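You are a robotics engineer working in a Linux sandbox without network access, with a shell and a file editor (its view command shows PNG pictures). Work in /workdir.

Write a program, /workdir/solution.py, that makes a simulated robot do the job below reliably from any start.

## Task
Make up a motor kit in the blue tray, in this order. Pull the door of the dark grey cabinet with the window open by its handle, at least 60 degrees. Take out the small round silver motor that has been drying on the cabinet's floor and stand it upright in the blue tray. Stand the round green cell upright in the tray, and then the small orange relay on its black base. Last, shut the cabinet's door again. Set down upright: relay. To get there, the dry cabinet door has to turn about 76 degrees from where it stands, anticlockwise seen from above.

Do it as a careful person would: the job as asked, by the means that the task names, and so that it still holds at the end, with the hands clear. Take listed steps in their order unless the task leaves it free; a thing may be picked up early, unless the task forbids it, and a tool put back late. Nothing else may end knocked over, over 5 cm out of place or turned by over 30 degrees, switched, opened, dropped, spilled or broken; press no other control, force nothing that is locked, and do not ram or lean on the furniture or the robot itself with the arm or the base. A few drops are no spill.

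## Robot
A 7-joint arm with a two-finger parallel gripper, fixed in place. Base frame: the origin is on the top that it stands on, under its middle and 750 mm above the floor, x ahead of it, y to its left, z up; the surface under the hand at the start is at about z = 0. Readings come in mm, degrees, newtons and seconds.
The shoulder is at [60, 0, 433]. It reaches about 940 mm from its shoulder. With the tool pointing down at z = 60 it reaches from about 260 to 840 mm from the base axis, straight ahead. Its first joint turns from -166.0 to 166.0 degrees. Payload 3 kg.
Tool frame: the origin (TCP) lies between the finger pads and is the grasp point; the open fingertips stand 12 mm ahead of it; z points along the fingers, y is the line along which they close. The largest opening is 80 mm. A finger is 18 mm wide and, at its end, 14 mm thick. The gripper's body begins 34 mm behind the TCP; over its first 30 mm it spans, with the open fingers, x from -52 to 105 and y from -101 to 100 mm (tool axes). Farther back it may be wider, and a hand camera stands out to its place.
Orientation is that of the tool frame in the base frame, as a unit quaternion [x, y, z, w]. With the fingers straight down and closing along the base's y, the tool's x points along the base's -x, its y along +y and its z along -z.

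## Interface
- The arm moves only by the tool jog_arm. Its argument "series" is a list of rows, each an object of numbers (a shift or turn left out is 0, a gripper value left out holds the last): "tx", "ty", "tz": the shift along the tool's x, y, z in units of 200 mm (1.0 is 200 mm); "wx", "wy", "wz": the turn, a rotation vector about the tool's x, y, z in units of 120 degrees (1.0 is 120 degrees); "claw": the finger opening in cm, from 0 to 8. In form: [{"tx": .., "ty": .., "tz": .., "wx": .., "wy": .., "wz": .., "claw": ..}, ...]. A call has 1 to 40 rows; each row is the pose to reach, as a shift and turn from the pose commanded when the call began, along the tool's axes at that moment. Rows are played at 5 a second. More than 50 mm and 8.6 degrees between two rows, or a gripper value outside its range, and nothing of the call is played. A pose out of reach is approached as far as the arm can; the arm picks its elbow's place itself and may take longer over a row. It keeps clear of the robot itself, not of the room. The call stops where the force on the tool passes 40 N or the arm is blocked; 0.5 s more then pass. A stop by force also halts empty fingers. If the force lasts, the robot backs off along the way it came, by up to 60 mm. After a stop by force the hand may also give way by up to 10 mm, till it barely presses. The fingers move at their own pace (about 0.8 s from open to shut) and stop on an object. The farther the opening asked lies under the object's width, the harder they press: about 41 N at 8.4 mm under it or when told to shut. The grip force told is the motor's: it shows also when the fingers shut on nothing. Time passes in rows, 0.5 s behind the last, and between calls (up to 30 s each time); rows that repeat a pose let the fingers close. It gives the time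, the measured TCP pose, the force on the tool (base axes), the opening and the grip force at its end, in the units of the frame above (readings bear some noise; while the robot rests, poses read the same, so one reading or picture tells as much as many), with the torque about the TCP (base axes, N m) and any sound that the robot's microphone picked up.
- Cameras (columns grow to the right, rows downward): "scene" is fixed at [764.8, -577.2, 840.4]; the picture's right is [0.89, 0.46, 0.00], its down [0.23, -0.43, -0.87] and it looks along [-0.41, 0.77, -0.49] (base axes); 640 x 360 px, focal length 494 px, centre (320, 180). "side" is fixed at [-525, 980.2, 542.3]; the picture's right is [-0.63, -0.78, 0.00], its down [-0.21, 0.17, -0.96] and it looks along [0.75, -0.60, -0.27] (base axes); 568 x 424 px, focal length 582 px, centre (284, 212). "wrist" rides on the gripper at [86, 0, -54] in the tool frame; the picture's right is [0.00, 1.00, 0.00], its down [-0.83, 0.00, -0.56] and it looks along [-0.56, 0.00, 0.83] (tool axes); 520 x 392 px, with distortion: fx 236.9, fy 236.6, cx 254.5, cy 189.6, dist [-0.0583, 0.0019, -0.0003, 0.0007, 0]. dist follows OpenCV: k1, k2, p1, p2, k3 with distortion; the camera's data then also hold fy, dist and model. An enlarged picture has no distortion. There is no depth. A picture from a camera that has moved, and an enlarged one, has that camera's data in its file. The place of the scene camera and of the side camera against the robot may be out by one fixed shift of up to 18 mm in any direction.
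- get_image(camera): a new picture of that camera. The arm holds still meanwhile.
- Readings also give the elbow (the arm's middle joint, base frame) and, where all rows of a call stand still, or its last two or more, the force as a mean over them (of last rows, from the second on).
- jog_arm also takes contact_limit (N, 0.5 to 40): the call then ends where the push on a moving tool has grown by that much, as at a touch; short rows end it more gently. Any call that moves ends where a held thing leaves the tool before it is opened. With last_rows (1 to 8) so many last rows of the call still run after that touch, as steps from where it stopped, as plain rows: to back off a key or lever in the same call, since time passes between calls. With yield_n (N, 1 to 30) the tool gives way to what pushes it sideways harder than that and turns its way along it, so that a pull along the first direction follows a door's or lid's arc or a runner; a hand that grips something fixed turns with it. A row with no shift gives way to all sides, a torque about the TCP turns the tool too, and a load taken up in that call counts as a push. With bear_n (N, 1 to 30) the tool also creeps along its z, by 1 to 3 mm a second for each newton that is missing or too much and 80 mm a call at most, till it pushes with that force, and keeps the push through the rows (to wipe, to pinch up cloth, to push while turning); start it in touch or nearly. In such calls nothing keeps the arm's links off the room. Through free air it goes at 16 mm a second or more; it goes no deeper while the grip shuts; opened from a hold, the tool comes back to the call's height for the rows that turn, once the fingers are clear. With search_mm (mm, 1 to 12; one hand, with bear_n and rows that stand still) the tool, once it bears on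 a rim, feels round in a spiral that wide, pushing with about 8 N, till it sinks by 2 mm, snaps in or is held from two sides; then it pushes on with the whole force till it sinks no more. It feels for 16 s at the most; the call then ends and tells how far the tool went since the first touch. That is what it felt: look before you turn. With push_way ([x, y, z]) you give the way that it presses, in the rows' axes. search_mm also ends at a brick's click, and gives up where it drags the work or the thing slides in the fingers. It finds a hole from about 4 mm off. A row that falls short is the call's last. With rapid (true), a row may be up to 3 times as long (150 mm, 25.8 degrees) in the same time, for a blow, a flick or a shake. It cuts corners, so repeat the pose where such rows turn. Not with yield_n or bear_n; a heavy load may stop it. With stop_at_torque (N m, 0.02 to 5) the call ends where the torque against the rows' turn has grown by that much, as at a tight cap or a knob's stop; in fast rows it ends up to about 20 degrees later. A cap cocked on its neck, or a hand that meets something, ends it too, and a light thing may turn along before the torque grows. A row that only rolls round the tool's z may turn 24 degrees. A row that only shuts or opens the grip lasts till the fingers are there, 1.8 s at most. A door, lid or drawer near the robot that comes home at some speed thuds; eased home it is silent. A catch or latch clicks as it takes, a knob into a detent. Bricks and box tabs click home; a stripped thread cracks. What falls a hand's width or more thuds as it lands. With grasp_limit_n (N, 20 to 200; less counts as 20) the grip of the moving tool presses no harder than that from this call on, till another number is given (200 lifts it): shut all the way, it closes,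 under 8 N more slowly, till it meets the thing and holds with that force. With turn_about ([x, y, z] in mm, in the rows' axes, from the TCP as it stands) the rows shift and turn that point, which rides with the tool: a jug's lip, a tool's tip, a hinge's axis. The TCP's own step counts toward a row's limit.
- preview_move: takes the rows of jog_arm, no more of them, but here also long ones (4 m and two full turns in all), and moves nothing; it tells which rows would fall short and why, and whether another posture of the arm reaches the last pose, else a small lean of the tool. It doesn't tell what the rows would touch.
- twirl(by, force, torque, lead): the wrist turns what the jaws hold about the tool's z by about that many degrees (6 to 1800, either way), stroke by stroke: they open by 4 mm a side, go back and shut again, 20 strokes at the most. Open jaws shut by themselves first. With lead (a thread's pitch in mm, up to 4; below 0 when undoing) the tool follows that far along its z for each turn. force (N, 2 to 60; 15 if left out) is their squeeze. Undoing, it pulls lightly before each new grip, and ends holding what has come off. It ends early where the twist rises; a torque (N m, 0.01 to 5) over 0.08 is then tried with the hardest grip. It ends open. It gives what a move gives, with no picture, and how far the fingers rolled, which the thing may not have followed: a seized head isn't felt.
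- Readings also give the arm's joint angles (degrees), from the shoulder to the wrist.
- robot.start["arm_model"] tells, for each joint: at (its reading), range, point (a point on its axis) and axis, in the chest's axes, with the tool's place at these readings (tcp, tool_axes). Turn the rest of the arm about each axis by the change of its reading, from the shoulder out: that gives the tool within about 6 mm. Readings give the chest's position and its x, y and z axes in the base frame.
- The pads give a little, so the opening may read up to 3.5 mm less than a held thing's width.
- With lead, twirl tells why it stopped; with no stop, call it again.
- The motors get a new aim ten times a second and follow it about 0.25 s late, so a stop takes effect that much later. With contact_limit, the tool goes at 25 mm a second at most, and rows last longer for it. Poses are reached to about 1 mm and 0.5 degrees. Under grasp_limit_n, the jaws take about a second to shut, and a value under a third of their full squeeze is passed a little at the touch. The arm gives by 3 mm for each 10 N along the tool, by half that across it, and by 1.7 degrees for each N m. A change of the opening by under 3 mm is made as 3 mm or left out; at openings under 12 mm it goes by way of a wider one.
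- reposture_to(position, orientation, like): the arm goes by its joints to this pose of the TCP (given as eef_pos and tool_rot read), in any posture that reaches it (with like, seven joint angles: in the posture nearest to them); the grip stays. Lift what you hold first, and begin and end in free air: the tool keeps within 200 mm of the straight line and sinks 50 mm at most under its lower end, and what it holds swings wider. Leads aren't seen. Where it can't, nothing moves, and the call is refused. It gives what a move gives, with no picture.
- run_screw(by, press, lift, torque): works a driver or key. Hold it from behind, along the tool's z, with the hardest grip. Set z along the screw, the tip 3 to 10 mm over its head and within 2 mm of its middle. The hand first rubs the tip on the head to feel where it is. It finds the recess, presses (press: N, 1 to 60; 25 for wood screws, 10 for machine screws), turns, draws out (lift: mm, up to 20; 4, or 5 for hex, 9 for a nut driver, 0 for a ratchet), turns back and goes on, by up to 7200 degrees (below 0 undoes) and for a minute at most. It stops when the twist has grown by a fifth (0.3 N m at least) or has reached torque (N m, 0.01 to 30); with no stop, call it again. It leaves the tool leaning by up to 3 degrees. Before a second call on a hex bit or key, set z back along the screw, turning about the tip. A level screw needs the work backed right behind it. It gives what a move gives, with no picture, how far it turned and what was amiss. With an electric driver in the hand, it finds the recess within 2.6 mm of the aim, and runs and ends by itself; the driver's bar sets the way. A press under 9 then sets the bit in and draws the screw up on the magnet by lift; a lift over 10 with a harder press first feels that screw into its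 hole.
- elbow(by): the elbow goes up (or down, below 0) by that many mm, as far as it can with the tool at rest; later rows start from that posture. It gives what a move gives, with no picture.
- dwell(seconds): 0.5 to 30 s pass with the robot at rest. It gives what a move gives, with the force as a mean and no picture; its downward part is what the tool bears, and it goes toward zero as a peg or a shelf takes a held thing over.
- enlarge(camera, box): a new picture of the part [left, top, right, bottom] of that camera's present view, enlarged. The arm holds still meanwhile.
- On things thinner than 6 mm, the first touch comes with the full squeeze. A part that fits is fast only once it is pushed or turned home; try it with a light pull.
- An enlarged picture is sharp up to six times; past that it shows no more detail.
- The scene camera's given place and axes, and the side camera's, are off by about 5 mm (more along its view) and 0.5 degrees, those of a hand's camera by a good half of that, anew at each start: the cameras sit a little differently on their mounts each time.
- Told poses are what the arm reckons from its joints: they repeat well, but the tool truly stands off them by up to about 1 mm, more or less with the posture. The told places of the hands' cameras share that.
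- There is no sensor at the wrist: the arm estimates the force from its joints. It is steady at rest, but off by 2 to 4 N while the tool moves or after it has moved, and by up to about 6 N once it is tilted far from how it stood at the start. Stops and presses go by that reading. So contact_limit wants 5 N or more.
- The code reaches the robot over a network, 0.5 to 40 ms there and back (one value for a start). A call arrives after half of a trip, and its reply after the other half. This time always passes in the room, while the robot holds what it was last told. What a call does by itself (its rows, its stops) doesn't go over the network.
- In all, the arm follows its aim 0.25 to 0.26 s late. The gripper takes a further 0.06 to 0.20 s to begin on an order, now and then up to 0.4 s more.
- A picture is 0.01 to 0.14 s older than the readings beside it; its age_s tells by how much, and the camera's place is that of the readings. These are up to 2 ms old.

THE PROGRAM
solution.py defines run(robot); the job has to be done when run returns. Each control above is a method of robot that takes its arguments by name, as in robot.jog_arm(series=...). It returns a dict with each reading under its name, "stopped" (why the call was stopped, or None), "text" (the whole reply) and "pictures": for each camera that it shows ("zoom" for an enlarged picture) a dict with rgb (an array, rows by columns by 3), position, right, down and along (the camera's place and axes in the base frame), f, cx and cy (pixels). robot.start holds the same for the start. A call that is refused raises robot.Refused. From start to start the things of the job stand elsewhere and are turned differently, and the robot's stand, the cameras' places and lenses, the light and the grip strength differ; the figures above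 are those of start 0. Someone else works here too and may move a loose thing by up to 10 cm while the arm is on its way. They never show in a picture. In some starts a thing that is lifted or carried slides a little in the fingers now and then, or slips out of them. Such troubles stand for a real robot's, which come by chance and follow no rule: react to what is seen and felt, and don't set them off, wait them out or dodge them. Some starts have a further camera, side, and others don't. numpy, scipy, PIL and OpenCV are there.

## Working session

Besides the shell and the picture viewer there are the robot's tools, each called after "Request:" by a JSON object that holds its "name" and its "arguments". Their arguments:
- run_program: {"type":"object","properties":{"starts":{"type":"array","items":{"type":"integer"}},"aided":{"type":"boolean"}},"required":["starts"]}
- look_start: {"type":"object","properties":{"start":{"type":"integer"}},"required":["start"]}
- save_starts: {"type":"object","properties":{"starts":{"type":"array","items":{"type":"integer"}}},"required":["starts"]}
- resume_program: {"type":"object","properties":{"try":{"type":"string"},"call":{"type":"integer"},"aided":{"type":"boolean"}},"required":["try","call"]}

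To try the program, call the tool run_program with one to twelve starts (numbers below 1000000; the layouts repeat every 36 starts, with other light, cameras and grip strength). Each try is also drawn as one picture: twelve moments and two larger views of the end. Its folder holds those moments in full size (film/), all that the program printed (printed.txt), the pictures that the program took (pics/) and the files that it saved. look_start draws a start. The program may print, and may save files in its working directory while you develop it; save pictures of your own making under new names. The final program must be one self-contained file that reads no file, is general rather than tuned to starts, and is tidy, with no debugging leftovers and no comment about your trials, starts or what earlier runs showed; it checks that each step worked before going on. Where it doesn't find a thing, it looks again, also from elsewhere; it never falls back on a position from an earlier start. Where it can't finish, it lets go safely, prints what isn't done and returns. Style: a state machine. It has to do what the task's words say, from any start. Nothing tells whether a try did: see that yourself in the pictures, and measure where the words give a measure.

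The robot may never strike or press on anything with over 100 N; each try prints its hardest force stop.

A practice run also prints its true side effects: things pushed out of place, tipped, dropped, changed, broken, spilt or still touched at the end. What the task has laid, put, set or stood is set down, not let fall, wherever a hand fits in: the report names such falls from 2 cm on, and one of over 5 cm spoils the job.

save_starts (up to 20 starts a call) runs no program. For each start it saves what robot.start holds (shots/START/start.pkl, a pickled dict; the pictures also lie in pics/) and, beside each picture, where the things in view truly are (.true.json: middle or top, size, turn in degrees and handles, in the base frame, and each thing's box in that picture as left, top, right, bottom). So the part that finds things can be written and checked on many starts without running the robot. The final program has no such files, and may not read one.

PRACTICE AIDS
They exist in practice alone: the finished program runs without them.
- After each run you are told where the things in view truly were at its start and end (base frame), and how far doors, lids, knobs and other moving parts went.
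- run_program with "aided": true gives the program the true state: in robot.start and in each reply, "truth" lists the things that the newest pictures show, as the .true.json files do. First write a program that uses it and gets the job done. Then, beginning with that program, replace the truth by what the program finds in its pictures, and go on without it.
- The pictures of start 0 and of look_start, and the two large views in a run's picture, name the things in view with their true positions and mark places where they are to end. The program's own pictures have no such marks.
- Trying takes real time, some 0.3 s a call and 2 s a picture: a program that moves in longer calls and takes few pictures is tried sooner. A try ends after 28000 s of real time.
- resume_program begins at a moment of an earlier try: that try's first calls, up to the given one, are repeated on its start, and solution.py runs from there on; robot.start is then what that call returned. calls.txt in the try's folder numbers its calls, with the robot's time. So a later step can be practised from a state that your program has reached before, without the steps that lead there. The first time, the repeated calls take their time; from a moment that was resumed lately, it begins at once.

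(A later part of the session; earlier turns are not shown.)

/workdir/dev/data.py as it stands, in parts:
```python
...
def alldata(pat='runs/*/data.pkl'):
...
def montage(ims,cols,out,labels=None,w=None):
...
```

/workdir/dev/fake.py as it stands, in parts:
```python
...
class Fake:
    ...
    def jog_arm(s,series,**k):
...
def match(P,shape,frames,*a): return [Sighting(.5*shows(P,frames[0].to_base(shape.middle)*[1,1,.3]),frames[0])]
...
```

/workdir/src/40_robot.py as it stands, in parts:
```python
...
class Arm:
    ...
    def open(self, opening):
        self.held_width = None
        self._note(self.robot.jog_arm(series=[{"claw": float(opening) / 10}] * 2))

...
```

```bash
cd /workdir; cat dev/fake.py; cat dev/why.py dev/why2.py dev/fuzz.sh dev/build.sh dev/lg.sh dev/spy.py
```

```text
# toy world for dry runs of planning + job logic. usage: fake.py mode starts...   mode: plain|slip|lie|move
import sys,time,io,contextlib,os,traceback; sys.path.insert(0,'/workdir/dev')
from util import *
exec(''.join(open(f'/workdir/src/{n}.py').read() for n in '00_head 10_arm 20_world 30_plan 35_moves 40_robot 50_vision 60_job'.split()))
NAMES={MOTOR:'damp motor',CELL:'cell with a tab',RELAY:'open relay'}
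class Fake:
    class Refused(Exception): pass
    def __init__(s,n,mode):
        st,T=load(n%36); s.K=Kinematics(st); s.q=np.array(st['joint angles']); s.w=80; s.start=st; s.mode=mode; s.rng=np.random.default_rng(n); s.n=0; s.hops=0
        o,R=hframe(T); t=T.get('blue board tray'); c=t['centre'] if t else T['blue board tray_top']['top']; t=t or T['blue board tray_top']
        s.W=Room(Frame(o,heading(R[:,0])),0,Frame(np.array(c)*[1,1,0],t['yaw']),{p:Frame(np.array([*T[k]['centre'][:2],T[k]['foot_top_z'][0]],float),T[k]['yaw']) for p,k in NAMES.items()})
        s.held=None; s.door=False; s.victim=KIT[s.rng.integers(3)] if mode!='plain' else None; s.count=s.rng.integers(3,45); s.notes=[]
    def pose(s): p,R,_=s.K.forward(s.q); return p[0],R[0]
    def rep(s,stopped=None):
        p,R=s.pose(); s.n+=1; F=np.zeros(3); txt=''
        if s.door and s.W.door_angle<0.2: F=s.W.door.axes[:,0]*30*s.W.door_angle; txt='heard: click'
        return dict(eef_pos=p.tolist(),tool_rot=Rotation.from_matrix(R).as_quat().tolist(),contact_force=F.tolist(),opening=s.w,stopped=stopped,text=txt,**{'joint angles':s.q.tolist()})
    def carry(s):
        p,R=s.pose()
        if s.door: s.W.door_angle=wrap(heading(s.W.cabinet.to_local(p))-heading(HANDLE))
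        if s.held:
            part,o,A=s.held; s.W.parts[part]=Frame(p+R@o,0,R@A)
    def settle(s,part,lie=False,scatter=0):
        f=s.W.parts[part]; A=f.axes
        for _ in range(200):
            m=f.to_base(part.middle)+scatter*s.rng.normal(size=3); spot=s.W.floor_under(m)
            if lie: g=part.resting(spot,s.rng.uniform(0,360),part.lying_rests[s.rng.integers(len(part.lying_rests))])
            elif A[2,2]>0.85: g=part.resting(spot,heading(A[:,0]))
            else: g=part.resting(spot,heading(A[:,2]),max(part.lying_rests,key=lambda r:r[2]@A[2]))
            if not scatter or (distance_to(s.W.boxes(without=part),g.to_base(part.corners)+[0,0,1]).min()>0.5 and s.W.cabinet.to_local(spot)[1]<355): break
        s.W.parts[part]=g
    def reposture_to(s,position,orientation,like): s.q=np.array(like); s.hops+=bool(s.held); s.carry(); return s.rep()
    def jog_arm(s,series,**k):
        assert 1<=len(series)<=40; p,R=s.pose(); last=np.zeros(6)
        for i,r in enumerate(series):
            v=np.array([r.get(n,0) for n in 'tx ty tz wx wy wz'.split()])*([200]*3+[120]*3)
            assert np.linalg.norm((v-last)[:3])<=50 and (Rotation.from_rotvec(v[3:],degrees=True)*Rotation.from_rotvec(last[3:],degrees=True).inv()).magnitude()<np.radians(8.6); last=v
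            s.q=s.K.track(s.q,p+R@v[:3],R@Rotation.from_rotvec(v[3:],degrees=True).as_matrix())[0][0]; s.carry()
            if s.held:
                part=s.held[0]; f=s.W.parts[part]
                if 'contact_limit' in k and v[:3]@R[2]<0 and f.to_base(part.corners)[:,2].min()<s.W.floor_under(f.origin)[2]-0.5: return s.rep('touch')
                if part is s.victim and s.mode in('slip','lie') and 'contact_limit' not in k:
                    s.count-=1
                    if s.count<0:
                        s.held=s.victim=None; s.w=0; s.settle(part,s.mode=='lie',25); g=s.W.parts[part]
                        s.notes.append('SLIP %s %s%s'%(part.name,s.W.cabinet.to_local(g.origin).round(),' tray' if s.W.in_tray(g.origin) else '')); return s.rep('left the tool')
            if 'claw' in r and i==0:
                assert 0<=r['claw']<=8
                if r['claw']>0:
                    s.w=r['claw']*10; s.door=False; s.W.door_angle=max(0,s.W.door_angle)
                    if s.held: s.settle(s.held[0]); s.held=None
                else:
                    s.w=0
                    if np.linalg.norm((s.W.door.to_base(HANDLE)-p)[:2])<8 and p[2]>190: s.door=True; s.w=10
                    for part,f in s.W.parts.items():
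                        l=f.to_local(p)
                        if np.hypot(*l[:2])<9 and 5<l[2]<part.size[2]: s.held=(part,(f.origin-p)@R,R.T@f.axes); s.w=26 if part.is_round or abs(f.axes[:,0]@R[:,1])>0.7 else 15
        return s.rep()
    def get_image(s,camera):
        p,R=s.pose()
        if s.mode=='move' and s.victim and np.linalg.norm(s.W.middle_of(s.victim)-p)<85:
            part,f=s.victim,s.W.parts[s.victim]; s.victim=None
            for _ in range(300):
                g=f.shifted(spin(s.rng.uniform(0,360))[:,0]*s.rng.uniform(60,100)).turned(s.rng.normal(0,20)); l=s.W.cabinet.to_local(g.origin)
                if s.W.floor_under(g.origin)[2]==f.origin[2] and distance_to(s.W.boxes(without=part),g.origin[None]+[0,0,35])[0]>28 and l[1]<345 and (part is not MOTOR or l[0]>25): break
            s.W.parts[part]=g; s.notes.append('MOVED %s %s'%(part.name,l.round()))
        c,n=np.cos(np.radians(34)),np.sin(np.radians(34))
        return dict(pictures={'wrist':dict(s.start['pictures']['wrist'],position=p+R@CAMERA_PLACE,right=R[:,1],down=R@[-c,0,-n],along=R@[-n,0,c])})
def shows(P,pt): return all(p.pixels(pt)[1] for p in P)
def camera_correction(*a): return np.zeros(3)
def locate_cabinet(P): return Sighting(.5,F.W.cabinet)
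def match(P,shape,frames,*a): return [Sighting(.5*shows(P,frames[0].to_base(shape.middle)*[1,1,.3]),frames[0])]
def measure_cabinet(p,g): return Sighting(.5,g)
def measure_door(p,room,angles): return F.W.door_angle,.5
def find_tray(P,room,a,r): return Sighting(.5*shows(P,F.W.tray.origin),F.W.tray)
def fit_part(P,room,part,f): g=F.W.parts[part]; return Sighting(.5*shows(P,F.W.middle_of(part)),g)
def find_part(P,room,part,a,r,lie):
    g=F.W.parts[part]; return [Sighting(.5,g)] if shows(P,F.W.middle_of(part)) and np.linalg.norm((F.W.middle_of(part)-a)[:2])<r+40 and (lie or g.upright) else []
_pick,_carry,_swing=Job.pick,Job.carry,Job.swing_door
def carry(j): r=_carry(j); F.notes.append('%s(%d,%g,%d)%s %.0f z%.0f'%(j.part.name[0],j.hold.side,j.hold.height,j.hold.lean,'' if j.destination is into_tray else j.destination.__name__,j.placing.cost,j.placing.poses[0][0][2]-j.placing.poses[-4][0][2] if len(j.placing.poses)>8 else -1)); return r
def swing(j,g): F.notes.append('door%d'%g); _swing(j,g)
Job.carry,Job.swing_door=carry,swing
if __name__=='__main__':
    for n in map(int,sys.argv[2:]):
        f=io.StringIO(); t=time.time(); F=Fake(n,sys.argv[1])
        with contextlib.redirect_stdout(f):
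            try: run(F)
            except Exception: print(' '.join(traceback.format_exc().split('\n')[-4:]))
        ok=all(F.W.stands_in_tray(p) for p in KIT) and F.W.door_angle<1
        L=[l for l in f.getvalue().split('\n') if l and 'The kit stands' not in l and 'slipped' not in l]
        print(n,'ok' if ok else 'FAIL','%.0fs'%(time.time()-t),F.n,'hops',F.hops,'|',' | '.join(F.notes),dict(Counter(L)) or '',flush=True)
import sys
exec(open('/workdir/dev/fake.py').read().split("if __name__")[0])
def why(n,part,u,v,yaw,rest=0,door=76,z=0):
    F=Fake(n,'plain'); j=Job(F); j.room=replace(F.W,door_angle=door,parts={}); cab=j.room.cabinet
    j.room.parts[part]=part.resting(cab.to_base((u,v,z)),cab.yaw+yaw,part.lying_rests[rest]); print(n,part.name,u,v,yaw,rest,'tray',cab.to_local(j.room.tray.origin).round(),end=': ')
    for hold in holds(part):
        opts,sets=picks(j.room,hold,16); sl=shortlist(opts,sets)
        if sl: print('%d/%g/%d'%(hold.side,hold.height,hold.lean),len(j.arm.rank(opts,sets)),len(j.arm.rank(*into_tray(j.room,hold))),end=' | ')
    print()
if __name__=='__main__':
    why(9,MOTOR,-19,222,184); why(28,CELL,-341,95,117,door=84)
    for r in range(2): why(0,RELAY,-370,290,90,r)
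    why(0,CELL,-370,290,90)
import sys
exec(open('/workdir/dev/fake.py').read().split("if __name__")[0])
F=Fake(int(sys.argv[1]),'plain'); j=Job(F); j.room=replace(F.W,door_angle=76,parts=dict(F.W.parts)); cab=j.room.cabinet; PL=j.arm.planner; K=PL.arm
rng=np.random.default_rng(0)
for u,v in ((105,275),(140,225),(105,300),(30,320),(70,320)):
    j.room.parts[MOTOR]=Frame(cab.to_base((u,v,100))); out=[]
    for hold in [Hold(MOTOR,1,27,h,l) for h,l in ((24,-50),(29,-60),(35,-67),(35,-71))]:
        opts,sets=picks(j.room,hold,16); opts,_=shortlist(opts,sets)
        if not opts: continue
        P,A=stacked(opts); own=np.arange(3000)%len(P)
        q,miss=K.track(rng.uniform(K.low,K.high,(3000,7)),P[own,0],A[own,0],rounds=30,damping=1e-3,limited=True); q,own=q[miss<.5],own[miss<.5]
        if not len(q): continue
        G=[];M=[];Q=[]
        for k,s in enumerate(sets):
            q,e=K.track(q,P[own,k],A[own,k]); G.append(PL.gaps(q,s)[:,0]-100*(e>1)); M.append(K.margin(q)); Q.append(q)
        G,M=np.array(G),np.array(M); sc=np.minimum(G-12,M-2).min(0); n=sc.argmax()
        out.append((round(sc[n]),hold.height,hold.lean,round(wrap(heading(A[own[n],0][:,2])-cab.yaw)),'G',G[::3,n].round(),'M',M[::3,n].round(),Q[3][n].round()))
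    print(u,v)
    for o in sorted(out,key=lambda o:-o[0])[:3]: print('   ',*o)
# fuzz.sh mode from to
export OMP_NUM_THREADS=1; cd /workdir
python dev/fake.py $1 $(seq $2 2 $3) > /tmp/f_$1_a.txt 2>&1 & python dev/fake.py $1 $(seq $(($2+1)) 2 $3) > /tmp/f_$1_b.txt 2>&1; wait
cat /tmp/f_$1_a.txt /tmp/f_$1_b.txt | sort -n
# build.sh            -> final file;   build.sh dev [hook] -> with the logging harness
cd /workdir; cat src/00_head.py src/10_arm.py src/20_world.py src/30_plan.py src/35_moves.py src/40_robot.py src/50_vision.py src/60_job.py > solution.py
if [ "$1" = dev ]; then cat dev/spy.py $2 >> solution.py; fi
python -m py_compile solution.py && wc -l solution.py
# lg.sh run_dir_suffix  [pattern to start from] [lines]
f=/workdir/runs/$1/log.txt
grep -v '^[0-9]* repo' $f | sed -E 's/\[ *-?[0-9]+\. +-?[0-9]+\. +-?[0-9]+\. +-?[0-9]+\. +-?[0-9]+\. +-?[0-9]+\. +-?[0-9]+\.\]//; s/ +/ /g; s/\.0([],])/\1/g; s/the force on the tool changed.*/FORCE/; s/ jog_//; s/truth (damp |open )?//; s/ with a tab//' | sed -n "/${2:-STATE}/,\$p" | head -${3:-1000} | cut -c1-150


# ---------------- dev harness (never part of the final file) ----------------
import pickle,time,sys as _sys,traceback
np.set_printoptions(suppress=True,linewidth=200,precision=1)
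NAMES={'motor':'damp motor','cell':'cell with a tab','relay':'open relay'}
class Spy:
    def __init__(s,r): s.r=r; s.start=r.start; s.Refused=r.Refused; s.n=0; s.truth={}; s.data=[]; s.last=r.start; s.state=''; s.job=None; s.log=open('log.txt','w'); s.upd(r.start)
    def say(s,*a): print(*a,file=s.log,flush=True)
    def upd(s,r):
        for t in r.get('truth',[]):
            if 'top' not in t:
                o=s.truth.get(t['name'])
                if o and 'tilt' in t and (o['centre']!=t['centre'] or o['tilt']!=t['tilt']): s.say('   truth',t['name'],t['centre'],'yaw',t['yaw'],'tilt',t['tilt'],t.get('foot_top_z'))
                s.truth[t['name']]=t
    def __getattr__(s,k):
        def f(**a):
            s.n+=1
            try: r=getattr(s.r,k)(**a)
            except s.Refused as e: s.say(s.n,k,'REFUSED',e); raise
            if k=='get_image':
                T={t['name']:t for t in r.get('truth',[]) if 'top' not in t}; s.upd(r); j=s.job; p=r['pictures'][a['camera']]
                s.data.append(dict(tag=s.state,n=s.n,pic=p,seen=T,truth=dict(s.truth),last={k:s.last[k] for k in ('eef_pos','tool_rot','opening','joint angles')},corr=j.correction,
                    room=dict(cab=j.room.cabinet and (j.room.cabinet.origin,j.room.cabinet.yaw),door=j.room.door_angle,tray=j.room.tray and (j.room.tray.origin,j.room.tray.yaw),parts={q.name:(f.origin,f.yaw,f.rest) for q,f in j.room.parts.items()})))
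                s.say(s.n,'PIC',len(s.data)-1)
            elif 'eef_pos' in r:
                s.last=r
                ex=[l for l in r['text'].split('\n') if l.startswith('heard')]
                s.say(s.n,k[:4],r['time'],np.array(r['eef_pos']),np.array(r['joint angles']).round(),'F',r['contact_force'],'w',r['opening'],r['grasp_force'],(r['stopped'] or '')[:70],ex or '', ('dq %.1f'%np.abs(np.array(a['like'])-r['joint angles']).max()) if 'like' in a else '')
                s.upd(r)
            return r
        return f
def _desc(x):
    if isinstance(x,list): return '; '.join(map(_desc,x[:3]))
    if isinstance(x,Sighting): return '%.2f %s'%(x.score,x.frame and '%s %.1f%s'%(x.frame.origin,x.frame.yaw,'' if x.frame.upright else ' LYING'))
    return str(x)
def _watch(name):
    fn=globals()[name]
    def g(*a,**k):
        r=fn(*a,**k)
        if _sys._getframe(1).f_code.co_name not in ('<listcomp>','find_part'): SPY.say('  ',name,*[p.name for p in a if isinstance(p,Part)],_desc(r))
        return r
    globals()[name]=g
for _n in 'camera_correction locate_cabinet measure_cabinet measure_door find_tray fit_part find_part'.split(): _watch(_n)
def _state(name):
    fn=getattr(Job,name)
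    def g(self):
        SPY.state=name+' '+(self.part.name if self.part else '')
        if name!='choose': SPY.say('STATE',SPY.state,self.hold and (self.hold.side,self.hold.height,self.hold.lean,self.destination.__name__) or '')
        try: return HOOKS.get(name,lambda j,f:f(j))(self,fn)
        except Setback as e: SPY.say('SETBACK',e); raise
    setattr(Job,name,g)
HOOKS={}
for _s in State:
    if _s is not State.END: _state(_s.name.lower())
def run(robot):
    global SPY
    SPY=Spy(robot); SPY.job=j=Job(SPY); t=time.time()
    try: j.run()
    finally:
        SPY.say('real %.0f s'%(time.time()-t)); pickle.dump(SPY.data,open('data.pkl','wb'))
```

```bash
cd /workdir && ls runs/011_start45 runs/011_start45/film | head -40; cat runs/011_start45/printed.txt | head -30; cat dev/util.py | head -40; cat dev/v.py; cat dev/data.py
```

```text
runs/011_start45:
calls.txt
data.pkl
film
film.png
log.txt
pics
printed.txt
solution.py

runs/011_start45/film:
00_0s.png
01_34s.png
02_69s.png
03_91s.png
04_124s.png
05_147s.png
06_210s.png
07_277s.png
08_331s.png
09_389s.png
10_491s.png
11_564s.png
pick: what the jaws held has slipped
pick: the motor is out of reach
pick: the motor is out of reach
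pick: the motor is out of reach
pick: the motor is out of reach
pick: the motor is out of reach
pick: the motor is out of reach
pick: the motor is out of reach
pick: the motor is out of reach
pick: what the jaws held has slipped
carry: the tray has been moved
carry: the tray has been moved
pick: the relay is no longer where it was
Not done: the motor does not stand in the tray.
import pickle, json, glob, numpy as np, cv2
def load(s):
    st=pickle.load(open(f'/workdir/shots/{s}/start.pkl','rb'))
    T={}
    for f in glob.glob(f'/workdir/shots/{s}/pics/*.true.json'):
        for t in json.load(open(f))['things']:
            k=t['name']+('_top' if 'top' in t else '')
            T[k]=t
    return st,T
np.set_printoptions(suppress=True,linewidth=200,precision=1)
def loadpic(f):
    c=json.load(open(f[:-4]+'.json')); c={k:(np.array(v) if isinstance(v,list) else v) for k,v in c.items()}
    c['rgb']=cv2.imread(f)[:,:,::-1].copy(); return c
def proj(c,P):
    d=np.asarray(P,float)-c['position']; z=d@c['along']; x=d@c['right']/z; y=d@c['down']/z
    if c.get('dist') is not None:
        k1,k2,p1,p2,k3=c['dist']; r2=x*x+y*y; g=1+k1*r2+k2*r2*r2
        x,y=x*g+2*p1*x*y+p2*(r2+2*x*x),y*g+p1*(r2+2*y*y)+2*p2*x*y
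    return np.stack([c['cx']+c['f']*x,c['cy']+c.get('fy',c['f'])*y],-1),z
def ray(c,px):
    px=np.asarray(px,float); x=(px[...,0]-c['cx'])/c['f']; y=(px[...,1]-c['cy'])/c.get('fy',c['f'])
    if c.get('dist') is not None:
        k1,k2,p1,p2,k3=c['dist']; x0,y0=x,y
        for _ in range(10):
            r2=x*x+y*y; g=1+k1*r2+k2*r2*r2
            x,y=(x0-2*p1*x*y-p2*(r2+2*x*x))/g,(y0-p1*(r2+2*y*y)-2*p2*x*y)/g
    return x[...,None]*c['right']+y[...,None]*c['down']+c['along']
def onz(c,px,z):
    d=ray(c,px); return c['position']+d*((z-c['position'][2])/d[...,2])[...,None]
def hframe(T):
    m=T['damp motor']; a=np.radians(m['yaw']+180); R=np.array([[np.cos(a),-np.sin(a),0],[np.sin(a),np.cos(a),0],[0,0,1]])
    o=np.array(T['dry cabinet door']['pivot'])*[1,1,0]
    return o,R
def drawline(im,c,a,b,col=(0,255,0),sc=1):
    P=np.linspace(a,b,20); px,z=proj(c,P); d=P-c['position']
    ok=(z>5)&(np.linalg.norm(d,axis=1)<2.4*z)
    px=(px*sc-0.5)*16
    for i in range(19):
        if ok[i] and ok[i+1]: cv2.line(im,tuple(px[i].astype(int).tolist()),tuple(px[i+1].astype(int).tolist()),col,1,cv2.LINE_AA,4)
def drawbox(im,c,lo,hi,o=np.zeros(3),R=np.eye(3),col=(0,255,0),sc=1):
import sys,time; sys.path.insert(0,'/workdir/dev')
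from data import *
exec(''.join(open(f'/workdir/src/{n}.py').read() for n in '00_head 10_arm 20_world 30_plan 35_moves 50_vision'.split()))
cv2.setNumThreads(1)
NAMES={'motor':'damp motor','cell':'cell with a tab','relay':'open relay'}
def tframe(t): return Frame(np.array([*t['centre'][:2],t['foot_top_z'][0]],float),t['yaw'])
def overlay(pic,shape,frame,radius=None,px=200):
    radius=radius or np.linalg.norm(shape.size)*0.7; P=Patch(pic,frame.to_base(shape.middle),px//2,2*radius/px,[],[])
    f=cast(shape,frame,P.eye,P.rays)[1]; e=(f!=np.roll(f,1,0))|(f!=np.roll(f,1,1)); im=P.rgb[:,:,::-1].astype(np.uint8).copy(); im[e]=(255,0,255); return im

def truecab(D,x):
    o,R=hframe([y for y in D if y['run']==x['run'] and 'damp motor' in y['truth'] and 'dry cabinet door' in y['truth']][0]['truth']); return Frame(o,heading(R[:,0]))
_c={}
def corr(D,x):
    if x['run'] not in _c:
        s=[y for y in D if y['run']==x['run'] and y['tag'].startswith('survey')][0]; _c[x['run']]=camera_correction(Picture(s['pic']),s['last']['opening'])
    return _c[x['run']]
def trueroom(D,x):
    T=x['truth']; r=Room(truecab(D,x),T['dry cabinet door']['now'])
    if 'blue board tray' in T: r.tray=tframe(T['blue board tray'])
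    for p in KIT:
        if NAMES[p.name] in T and T[NAMES[p.name]]['tilt']<5: r.parts[p]=tframe(T[NAMES[p.name]])
    return r
import sys; sys.path.insert(0,'/workdir/dev')
from util import *
def alldata(pat='runs/*/data.pkl'):
    out=[]
    for f in sorted(glob.glob('/workdir/'+pat)):
        d=pickle.load(open(f,'rb'))
        if d and isinstance(d[0],dict):
            for i,x in enumerate(d):
                x['run']=f.split('/')[-2]; x['i']=i
                for k in ('position','right','down','along'): x['pic'][k]=np.array(x['pic'][k],float)
                out.append(x)
    return out
def montage(ims,cols,out,labels=None,w=None):
    w=w or max(i.shape[1] for i in ims); h=int(max(i.shape[0]*w/i.shape[1] for i in ims))
    L=[]
    for k,im in enumerate(ims):
        sc=w/im.shape[1]
        if abs(sc-1)>1e-3: im=cv2.resize(im,(w,int(im.shape[0]*sc)),interpolation=cv2.INTER_CUBIC if sc>1 else cv2.INTER_AREA)
        o=np.zeros((h,w,3),np.uint8); o[:im.shape[0]]=im[:h]
        if labels: cv2.putText(o,str(labels[k]),(3,14),0,0.45,(0,0,0),3); cv2.putText(o,str(labels[k]),(3,14),0,0.45,(0,255,255),1)
        L.append(o)
    while len(L)%cols: L.append(np.zeros_like(L[0]))
    cv2.imwrite(out,np.vstack([np.hstack(L[i:i+cols]) for i in range(0,len(L),cols)]))
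if __name__=='__main__':
    D=[x for x in alldata() if x['tag']==sys.argv[1]]
    montage([x['pic']['rgb'][:,:,::-1].copy() for x in D[:12]],4,'/workdir/dev/a.png',[x['run']+' '+x['tag'] for x in D],w=480)
```

View /workdir/start0/pics/000_scene.png

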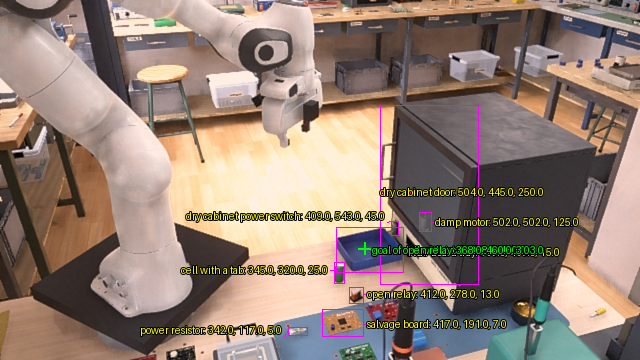

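```bash
cd /workdir && for r in runs/011_*; do echo "== $r: $(grep -c . $r/printed.txt) $(sort $r/printed.txt | uniq -c | tr -s ' ' | tr '\n' ';' | cut -c1-300)"; done; sh dev/lg.sh 011_start45 "STATE pick motor" 22; echo; sh dev/lg.sh 011_start64 "STATE pick motor" 75
```

```text
== runs/011_start21: 15  1 Not done: the motor does not stand in the tray; the relay does not stand in the tray.; 2 carry: what the jaws held has slipped; 2 locate: the motor is not in sight; 4 locate: there is no free way for the arm; 1 pick: what the jaws held has slipped; 5 set down: something is in the relay's way down
== runs/011_start36: 1  1 The kit stands in the tray and the door is shut.;
== runs/011_start38: 10  1 Not done: the relay does not stand in the tray.; 6 pick: the hand was stopped (stopped in row 3: the force on the tool changed by as much as was asked; the commanded pose now lies on the row's line, as far along as the tool got); 3 pick: the hand was stopped (stopped in row 6: the force on the to
== runs/011_start45: 14  1 Not done: the motor does not stand in the tray.; 2 carry: the tray has been moved; 8 pick: the motor is out of reach; 1 pick: the relay is no longer where it was; 2 pick: what the jaws held has slipped;
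== runs/011_start51: 1  1 The kit stands in the tray and the door is shut.;
== runs/011_start52: 3  1 The kit stands in the tray and the door is shut.; 2 carry: the tray has been moved;
== runs/011_start54: 1  1 The kit stands in the tray and the door is shut.;
== runs/011_start59: 1  1 The kit stands in the tray and the door is shut.;
== runs/011_start60: 1  1 The kit stands in the tray and the door is shut.;
== runs/011_start63: 4  1 The kit stands in the tray and the door is shut.; 2 find door: the door does not show clearly; 1 pick: the arm did not get along its way (it took another posture);
== runs/011_start64: 12  1 Not done: the cell does not stand in the tray.; 1 pick: the cell is no longer where it was; 7 pick: the cell is out of reach; 2 pick: what the jaws held has slipped; 1 set down: what the jaws held has slipped;
== runs/011_start67: 1  1 The kit stands in the tray and the door is shut.;
STATE pick motor 
31 90.9 [566.9 524.2 253.9] F [-2.6, -0.4, 0.2] w 50.6 0.0 
33 PIC 5
 fit_part motor 0.51 [571.6 571. 100. ] 0.0
34 98.1 [570.3 571.1 128.8] F [-2.8, 1, 2.6] w 50.6 0.1 
35 99.4 [570.1 571.2 128.7] F [-2.7, 0, 2.4] w 26.8 39.9 
 motor [572, 574, 125] yaw -135.0 tilt 0 [100, 149]
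36 101.8 [531.2 528.5 137.4] F [-3.2, 0, 1] w 0.0 29.7 stopped in row 10: the held thing left the tool; the commanded pose is 
 motor [534, 530, 14] yaw 138.0 tilt 90 [-1, 29]
SETBACK what the jaws held has slipped
STATE recover motor (1, 29, 30, 'into_tray')
37 104.9 [511.7 505.8 189. ] F [-1.4, 0.4, 1.8] w 0.0 30.4 
STATE locate motor 
39 PIC 6
 find_part motor 0.52 [549.1 549.1 13.4] 229.0 LYING; 0.33 [524.4 416.5 13.4] 325.5 LYING; 0.32 [482.1 483.8 13.4] 40.0 LYING
41 PIC 7
 find_part motor 0.49 [549.1 548.9 13.4] 229.5 LYING; 0.30 [522.4 560.5 13.4] 267.0 LYING; 0.29 [487.2 547.3 13.4] 315.0 LYING
STATE pick motor 
STATE open_door motor 
42 123.8 [504.9 498.4 157.4] F [-0.3, -0.2, 1.6] w 32.0 0.1 
47 135.1 [438.4 181.5 290.4] F [-1.4, 1, 1.8] w 32.0 0.2 
48 136.3 [437.7 180.5 290.4] F [-5.4, -1.6, 2.5] w 9.9 40.5 

STATE pick motor 
30 99.4 [535.6 489.4 254.2] F [-0.8, 1.6, 0.8] w 51.0 0.1 
32 PIC 5
 fit_part motor 0.52 [535.6 534.5 100. ] 0.0
33 106.3 [534.3 534.9 129.2] F [-0.9, 0.4, 1.6] w 51.0 0.0 
34 107.6 [534.3 534.8 129.1] F [-0.9, 0.6, 1.8] w 27.0 40.7 
 motor [536, 538, 125] yaw -135.0 tilt 0 [100, 149]
35 110.5 [488.9 488. 136.9] F [-0.8, 1.3, 0.7] w 27.0 41.1 
 motor [491, 491, 132] yaw -135.0 tilt 0 [108, 157]
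STATE carry motor (1, 29, 30, 'into_tray')
36 116.6 [443.5 465.6 74.1] F [-0.4, 1.2, 1.2] w 27.0 41.2 
 motor [447, 467, 70] yaw -172.0 tilt 0 [45, 94]
37 PIC 6
 find_tray 0.38 [436.4 485. 0. ] 117.2
STATE set_down motor (1, 29, 30, 'into_tray')
38 124.3 [444. 467. 32.] F [0.1, 0.7, 1.4] w 26.8 41.2 stopped in row 32: FORCE
 motor [447, 468, 28] yaw -172.0 tilt 0 [3, 52]
39 125.4 [443.9 466.4 35.2] F [-0.3, 1.5, 0.1] w 26.8 41.2 
 motor [447, 468, 30] yaw -172.0 tilt 0 [6, 55]
40 127.0 [444.1 466.7 32. ] F [-0.6, 2, 0.6] w 26.8 41.3 stopped in row 6: FORCE
 motor [447, 468, 28] yaw -172.0 tilt 0 [3, 52]
41 128.2 [444.1 466.7 32. ] F [-0.4, 2, 0.2] w 40.8 0.1 
42 130.1 [425.1 458.1 97. ] F [-0.1, 0.4, 0.2] w 40.8 0.1 
STATE check_kit motor 
44 PIC 7
 find_tray 0.77 [430.5 483. 0. ] 127.7
 find_part motor 0.49 [446.7 467.6 3. ] 0.0; 0.28 [516. 454.9 16.4] 128.0 LYING; 0.26 [433.9 439.7 16.4] 64.0 LYING
STATE locate cell 
48 PIC 8
 find_part cell 0.64 [241.7 126.2 0. ] 0.0; 0.20 [328.2 147.1 0. ] 0.0; 0.15 [421.3 221. 0. ] 0.0
STATE pick cell 
49 145.8 [225.4 158.3 171.1] F [0.1, 0.3, -0.3] w 49.9 0.1 
 cell [315, 165, 25] yaw 127.0 tilt 0 [0, 50]
52 PIC 9
 fit_part cell 0.05 [254.6 131.9 0. ] 0.0
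SETBACK the cell is no longer where it was
STATE recover cell 
53 156.3 [221.4 150.5 133.8] F [0, 0.3, -0.2] w 49.9 0.1 
STATE locate cell 
57 PIC 10
 find_part cell 0.65 [314.3 164.6 0. ] 0.0; 0.32 [ 244.2 -109.1 0. ] 0.0; 0.13 [249.3 -1.3 0. ] 0.0
STATE pick cell 
58 169.6 [238.3 128.4 175.4] F [-0.2, 1, -1.1] w 49.9 0.2 
64 PIC 11
 fit_part cell 0.68 [314.4 165.2 0. ] 0.0
65 183.3 [314.7 165. 42.1] F [0.1, 0.3, -0.3] w 49.9 0.2 
66 184.7 [314.7 165.1 42.1] F [0.3, 0.4, -0.3] w 26.0 40.4 
67 186.2 [307.8 166.6 87. ] F [-1.3, 0.8, 0] w 0.0 28.7 stopped in row 6: the held thing left the tool; the commanded pose is 
 cell [356, 166, 13] yaw 72.0 tilt 90 [-4, 31]
 power resistor [394, 144, 5] yaw -131.0 tilt 0 [0, 10]
SETBACK what the jaws held has slipped
STATE recover cell (1, 42, 20, 'into_tray')
68 189.3 [287.4 169.5 143.7] F [-0.9, 0, -0.9] w 0.0 28.4 
 cell [360, 178, 13] yaw 72.0 tilt 90 [-1, 28]
STATE locate cell 
70 PIC 12
 find_part cell 0.79 [336. 185.1 13. ] 341.5 LYING; 0.73 [383.3 169.6 13. ] 162.5 LYING; 0.47 [476.7 140.2 13. ] 45.5 LYING
72 PIC 13
 find_part cell 0.78 [336.8 184.4 13. ] 341.5 LYING; 0.71 [383.7 169.5 13. ] 162.5 LYING; 0.47 [349. 180.6 0. ] 0.0
STATE pick cell 
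STATE open_door cell 
73 203.1 [288.5 200.9 194.9] F [-1.3, -0.1, -0.2] w 32.0 0.1 
80 214.3 [401.2 147.4 290. ] F [-0.3, 2.3, 0.9] w 32.0 0.1 
81 215.6 [401.4 147.5 290. ] F [0.4, 2.8, 1] w 9.9 40.6 
82 217.3 [405.7 142. 290.2] F [-3, 1.4, 0.5] w 9.9 40.9 
83 219.0 [409.4 137.1 290.1] F [-1.5, 4.9, 1] w 9.9 41.1 
84 220.8 [414.1 131.7 290. ] F [-2, 3.8, 0.1] w 9.9 41.2 
85 222.5 [418.3 127. 290. ] F [0.3, 6, -1.6] w 9.9 40.6 
86 224.2 [422.9 122.1 290.1] F [-3, 2.9, -0.6] w 9.9 40.8 
87 225.9 [427.9 116.8 290. ] F [-2.7, 3.6, -0.2] w 9.9 40.9 
88 227.6 [432.4 112.4 290. ] F [-0.7, 6.4, -0.4] w 9.9 41.1 
89 228.9 [432.5 112.3 288.9] F [-1.8, 3.5, -0.4] w 32.0 0.0 
90 230.5 [448. 91.8 327.3] F [-3.1, 2.5, 0.2] w 32.0 0.1 
STATE locate cell 
97 PIC 14
```

```bash
cd /workdir && for r in 21 38 45 64; do echo "=== $r"; sh dev/lg.sh 011_start$r "STATE pick motor" | grep -B6 -A3 "left the tool" | grep -v "PIC\|fit_part\|find_" | cut -c1-110; done | head -120
```

```text
=== 21
36 103.6 [673. -31.3 254.3] F [-0.9, 0.6, 1.3] w 50.9 0.1 
39 111.1 [712.9 0.3 123.4] F [-0.2, -0.5, 1.2] w 50.9 0.0 
40 112.4 [712.9 0.3 123.6] F [-0.2, -0.2, 1.9] w 27.4 39.0 
 motor [710, -1, 125] yaw -180.0 tilt 0 [100, 149]
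41 114.6 [661. 0.2 132.4] F [1.2, 0.2, -0.2] w 0.0 23.1 stopped in row 9: the held thing left the tool; the co
 motor [554, 31, 17] yaw -4.0 tilt 90 [-1, 35]
 blue board tray [582, -13, 15] yaw -104.0 tilt 0 [0, 30]
SETBACK what the jaws held has slipped
--
472 977.7 [369. 64.2 19.2] F [-1.7, 1, -0.2] w 39.8 0.1 
473 979.0 [369. 64.2 19.2] F [-1.8, 1.1, -0.2] w 14.7 38.5 
474 981.2 [368.5 64.3 66.2] F [-0.8, 0.3, 0.4] w 14.7 39.0 
 relay [368, 64, 60] yaw 15.0 tilt 0 [47, 73]
STATE carry relay (1, 19.5, 0, 'into_tray')
475 984.0 [460.5 41. 64.1] F [-1.1, -0.3, 0.2] w 0.0 30.3 stopped in row 10: the held thing left the tool; the
 relay [435, 46, 13] yaw 11.0 tilt 0 [0, 26]
SETBACK what the jaws held has slipped
STATE recover relay (1, 19.5, 0, 'into_tray')
--
482 1005.5 [435.8 46.8 19.7] F [-0.5, 0.4, -0.2] w 40.0 0.1 
483 1006.8 [435.7 46.9 19.8] F [0.2, -0.5, 1.5] w 14.7 39.1 
484 1008.7 [435.6 47.3 66.7] F [0, 0.1, 0.3] w 14.7 39.2 
 relay [435, 47, 60] yaw 11.0 tilt 1 [47, 73]
STATE carry relay (1, 19.5, 0, 'into_tray')
485 1010.4 [463.1 40.2 64.4] F [-1.6, 1.2, -0.3] w 0.0 30.1 stopped in row 5: the held thing left the tool; th
 relay [446, 42, 13] yaw 9.0 tilt 0 [0, 26]
SETBACK what the jaws held has slipped
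STATE recover relay (1, 19.5, 0, 'into_tray')
=== 38
=== 45
31 90.9 [566.9 524.2 253.9] F [-2.6, -0.4, 0.2] w 50.6 0.0 
34 98.1 [570.3 571.1 128.8] F [-2.8, 1, 2.6] w 50.6 0.1 
35 99.4 [570.1 571.2 128.7] F [-2.7, 0, 2.4] w 26.8 39.9 
 motor [572, 574, 125] yaw -135.0 tilt 0 [100, 149]
36 101.8 [531.2 528.5 137.4] F [-3.2, 0, 1] w 0.0 29.7 stopped in row 10: the held thing left the tool; the co
 motor [534, 530, 14] yaw 138.0 tilt 90 [-1, 29]
SETBACK what the jaws held has slipped
STATE recover motor (1, 29, 30, 'into_tray')
--
133 384.0 [289.9 266.9 159.1] F [0.2, -0.4, 1.9] w 40.0 0.0 
136 392.2 [263.6 245.3 19.1] F [0.3, -0.8, 2] w 40.0 0.1 
137 393.5 [263.6 245.3 19.2] F [1.1, -0.2, 1.9] w 14.8 39.6 
 relay [264, 246, 13] yaw -6.0 tilt 0 [0, 26]
138 395.0 [263.9 245.9 56.4] F [2.1, 0.1, 0.3] w 0.0 30.6 stopped in row 6: the held thing left the tool; the 
 relay [265, 246, 13] yaw -6.0 tilt 0 [0, 26]
SETBACK what the jaws held has slipped
STATE recover relay (1, 19.5, 0, 'into_tray')
=== 64
STATE pick cell 
58 169.6 [238.3 128.4 175.4] F [-0.2, 1, -1.1] w 49.9 0.2 
65 183.3 [314.7 165. 42.1] F [0.1, 0.3, -0.3] w 49.9 0.2 
66 184.7 [314.7 165.1 42.1] F [0.3, 0.4, -0.3] w 26.0 40.4 
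67 186.2 [307.8 166.6 87. ] F [-1.3, 0.8, 0] w 0.0 28.7 stopped in row 6: the held thing left the tool; the co
 cell [356, 166, 13] yaw 72.0 tilt 90 [-4, 31]
 power resistor [394, 144, 5] yaw -131.0 tilt 0 [0, 10]
SETBACK what the jaws held has slipped
--
136 351.3 [365.1 270.5 162.9] F [-1.3, 1.3, 0.1] w 39.8 0.1 
139 357.6 [366.4 273.1 19.6] F [-1.2, 1.1, 0.5] w 39.8 0.1 
140 358.9 [366.4 273.1 19.7] F [-1.2, 1.2, 0.9] w 14.8 41.0 
 relay [366, 273, 13] yaw -97.0 tilt 0 [0, 26]
141 360.7 [367.8 272.5 66.5] F [-2.3, 1, -1] w 0.0 31.7 stopped in row 7: the held thing left the tool; the co
 relay [368, 272, 13] yaw -97.0 tilt 0 [0, 26]
SETBACK what the jaws held has slipped
STATE recover relay (1, 19.5, 0, 'into_tray')
--
STATE carry relay (1, 19.5, 0, 'into_tray')
153 392.6 [392.2 483.3 65.1] F [-1.2, 1.8, -1.5] w 14.8 41.1 
 relay [393, 483, 59] yaw -155.0 tilt 0 [46, 72]
STATE set_down relay (1, 19.5, 0, 'into_tray')
155 395.9 [392.9 483. 46.6] F [-1, 1.4, -0.2] w 0.0 32.2 stopped in row 13: the held thing left the tool; the 
 relay [398, 482, 16] yaw -161.0 tilt 0 [3, 29]
SETBACK what the jaws held has slipped
STATE recover relay (1, 19.5, 0, 'into_tray')
```

```bash
cd /workdir && sh dev/lg.sh 011_start38 "STATE pick cell" 48; grep -n "^6[3-6]" runs/011_start38/calls.txt | cut -c1-400
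```

```text
STATE pick cell 
54 139.9 [265.2 292. 170.9] F [-0.6, -0.1, 2.2] w 49.7 0.0 
56 PIC 9
 fit_part cell 0.68 [242.2 268.5 0. ] 0.0
57 148.1 [242.5 269.2 31.3] F [0.3, -0.7, 0.8] w 49.7 0.1 
58 149.4 [242.4 269.2 31.4] F [-0.1, -0.9, 0.7] w 25.2 39.2 
 cell [241, 269, 25] yaw -19.0 tilt 0 [0, 50]
59 151.3 [242.3 268.9 78.2] F [-0.3, -0.7, -0.6] w 25.1 39.0 
 cell [241, 268, 72] yaw -19.0 tilt 0 [47, 97]
STATE carry cell (1, 31, 0, 'into_tray')
60 160.1 [342.6 467.7 76.7] F [-1.2, -0.4, -1] w 24.8 39.1 
 cell [342, 467, 57] yaw 3.0 tilt 0 [32, 82]
61 PIC 10
 find_tray 0.46 [341.1 470.6 0. ] 126.3
STATE set_down cell (1, 31, 0, 'into_tray')
62 165.6 [342.7 468.6 47.7] F [-0.1, -0.5, -0.1] w 24.7 39.0 stopped in row 22: FORCE
 cell [342, 468, 28] yaw 3.0 tilt 0 [3, 53]
63 166.8 [342.3 468.5 50.6] F [0.6, -0.5, -1.1] w 24.7 38.7 
 cell [341, 468, 31] yaw 3.0 tilt 0 [6, 56]
64 168.2 [343.1 468.7 47.8] F [0.4, -0.5, -0.2] w 24.7 38.6 stopped in row 5: FORCE
 cell [342, 468, 28] yaw 3.0 tilt 0 [3, 53]
65 174.0 [341.9 468.8 47.7] F [0.9, 0, 0.3] w 25.0 0.1 
 cell [341, 468, 28] yaw 3.0 tilt 0 [3, 53]
66 175.7 [341.7 468.3 103.5] F [0.4, -1.1, 0.3] w 25.0 0.1 
 cell [341, 468, 84] yaw 4.0 tilt 0 [59, 109]
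STATE check_kit cell 
 cell [326, 460, 144] yaw 54.0 tilt 8 [118, 171]
68 PIC 11
 find_tray 0.73 [341.1 469.1 0. ] 123.5
 find_part motor 0.56 [302.8 468.7 3. ] 0.0; 0.23 [286.7 442.8 16.4] 64.0 LYING; 0.22 [350.7 384.7 16.4] 125.5 LYING
 find_part cell 0.40 [300.8 462. 3. ] 0.0; 0.23 [318.6 431.6 16. ] 304.0 LYING; 0.22 [287.4 442.7 16. ] 61.5 LYING
STATE locate relay 
 cell [473, 368, 143] yaw -23.0 tilt 3 [117, 169]
70 PIC 12
 find_part relay 0.60 [474.4 363.3 0. ] 200.0; 0.52 [473.9 363. 0. ] 21.0; 0.24 [472.4 357.6 0. ] 112.0
STATE pick relay 
71 185.1 [469.4 362.1 162.4] F [-0.8, 0.2, -0.6] w 39.6 0.0 
 cell [472, 368, 143] yaw -23.0 tilt 3 [117, 169]
 cell [473, 370, 69] yaw 10.0 tilt 1 [44, 94]
73 PIC 13
 fit_part relay 0.63 [474.9 363. 0. ] 200.0
74 190.9 [474.5 364.6 69.9] F [1, -1.2, 3.3] w 39.6 0.1 stopped in row 3: FORCE
 cell [472, 371, 51] yaw 11.0 tilt 2 [25, 76]
 relay [472, 362, 13] yaw -159.0 tilt 1 [0, 26]
SETBACK the hand was stopped (stopped in row 3: FORCE
STATE recover relay 
75 194.0 [474. 362.9 129.3] F [1, 0.7, -1.3] w 39.6 0.0 
 cell [472, 370, 110] yaw 11.0 tilt 0 [85, 135]
63:63 166.8 s jog_arm
64:64 168.2 s jog_arm
65:65 174.0 s jog_arm
66:66 175.7 s jog_arm
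```

```bash
cd /workdir && cat > /tmp/p.py <<'E'
import sys; sys.path.insert(0,'/workdir/dev')
from data import *
D=alldata('runs/011_start38/data.pkl')
ims=[cv2.resize(D[i]['pic']['rgb'][190:392,130:390,::-1].copy(),None,fx=2,fy=2,interpolation=cv2.INTER_CUBIC) for i in (10,11,12,13)]
montage(ims,2,'/workdir/dev/a.png',[10,11,12,13])
print(D[10]['truth']['cell with a tab'])
E
python /tmp/p.py
```

```text
{'name': 'cell with a tab', 'centre': [342.0, 467.0, 57.0], 'size': [26.0, 26.0, 50.0], 'yaw': 3.0, 'tilt': 0, 'foot_top_z': [32.0, 82.0]}
```

View /workdir/dev/a.png

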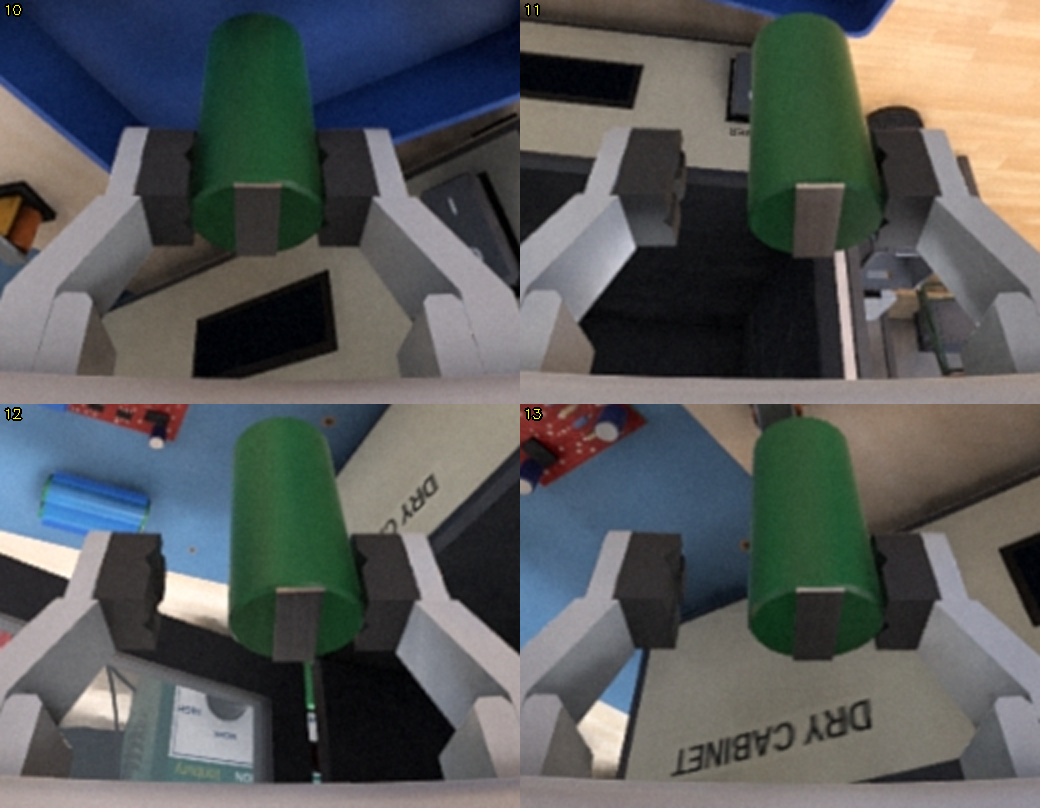

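```bash
cd /workdir
python - <<'E'
import glob,re
for f in sorted(glob.glob('runs/01*/log.txt')):
    prev=None; out=[]; st=''
    for l in open(f):
        if l.startswith('STATE'): st=l.split()[1:3]
        m=re.match(r'(\d+) (jog_|repo) ([\d.]+) .* w ([\d.]+) ([\d.]+)',l)
        if m:
            t,w,g=map(float,m.groups()[2:])
            if prev and prev[2]>20 and g<5 and st[0]=='set_down': out.append('%s %.1f->%.1f %.1fs'%(st[1][0],prev[1],w,t-prev[0]))
            prev=(t,w,g)
    print(f[5:16],out)
E
cp solution.py /tmp/solution_dev011.py
cat > solution.py <<'E'
import numpy as np
def run(robot):
    def show(tag,r):
        c=[t for t in r.get('truth',[]) if t['name'].startswith('cell')]
        print(tag,r['time'],r['eef_pos'],r['contact_force'],'w',r['opening'],r['grasp_force'],r.get('stopped'),[(t['centre'],t['tilt'],t['yaw']) for t in c])
    print(sorted(robot.start.keys()))
    show('start',robot.start)
    r=robot.jog_arm(series=[{'claw':4.0}]*2); show('open40',r); print(r['text'])
    r=robot.jog_arm(series=[{'claw':4.0}]*2); show('open40',r)
    r=robot.jog_arm(series=[{'claw':5.5}]*2); show('open55',r)
    r=robot.jog_arm(series=[{'tz':-0.02*k} for k in (1,2,3,4,4)]); show('up',r)
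E
```

```text
010_start36 ['c 25.8->39.8 1.1s', 'r 20.7->30.6 1.1s']
010_start40 ['m 27.4->41.4 1.2s', 'c 25.4->39.5 1.1s', 'r 22.7->39.7 1.1s']
011_start21 ['c 25.2->40.2 1.1s', 'r 14.7->29.7 1.2s', 'r 14.7->29.7 1.1s']
011_start36 ['m 27.5->40.5 1.1s', 'c 25.8->40.1 1.3s', 'r 14.6->29.6 1.1s']
011_start38 ['m 27.6->40.6 1.5s', 'c 24.7->25.0 5.8s']
011_start45 ['c 25.9->40.0 1.1s', 'r 14.8->29.7 1.1s', 'r 14.8->29.7 1.1s']
011_start51 ['m 27.0->41.1 1.1s', 'c 25.2->40.3 1.1s', 'r 14.8->29.6 1.1s']
011_start52 ['m 27.5->40.5 1.1s', 'c 25.4->40.3 1.3s', 'r 14.7->29.6 1.1s']
011_start54 ['m 26.2->41.1 1.2s', 'c 26.0->39.8 1.1s', 'r 14.7->29.7 1.1s']
011_start59 ['m 26.1->41.1 1.2s', 'c 25.1->40.1 1.1s', 'r 14.7->29.7 1.1s']
011_start60 ['m 27.2->41.3 1.1s', 'c 25.8->39.8 1.1s', 'r 14.7->29.8 1.1s']
011_start63 ['m 27.3->41.5 1.2s', 'c 26.0->40.0 1.3s', 'r 14.9->29.8 1.1s']
011_start64 ['m 26.8->40.8 1.2s', 'r 14.8->29.6 1.4s']
011_start67 ['m 27.4->41.3 1.2s', 'c 25.1->40.0 1.2s', 'r 14.7->29.6 1.3s']
```

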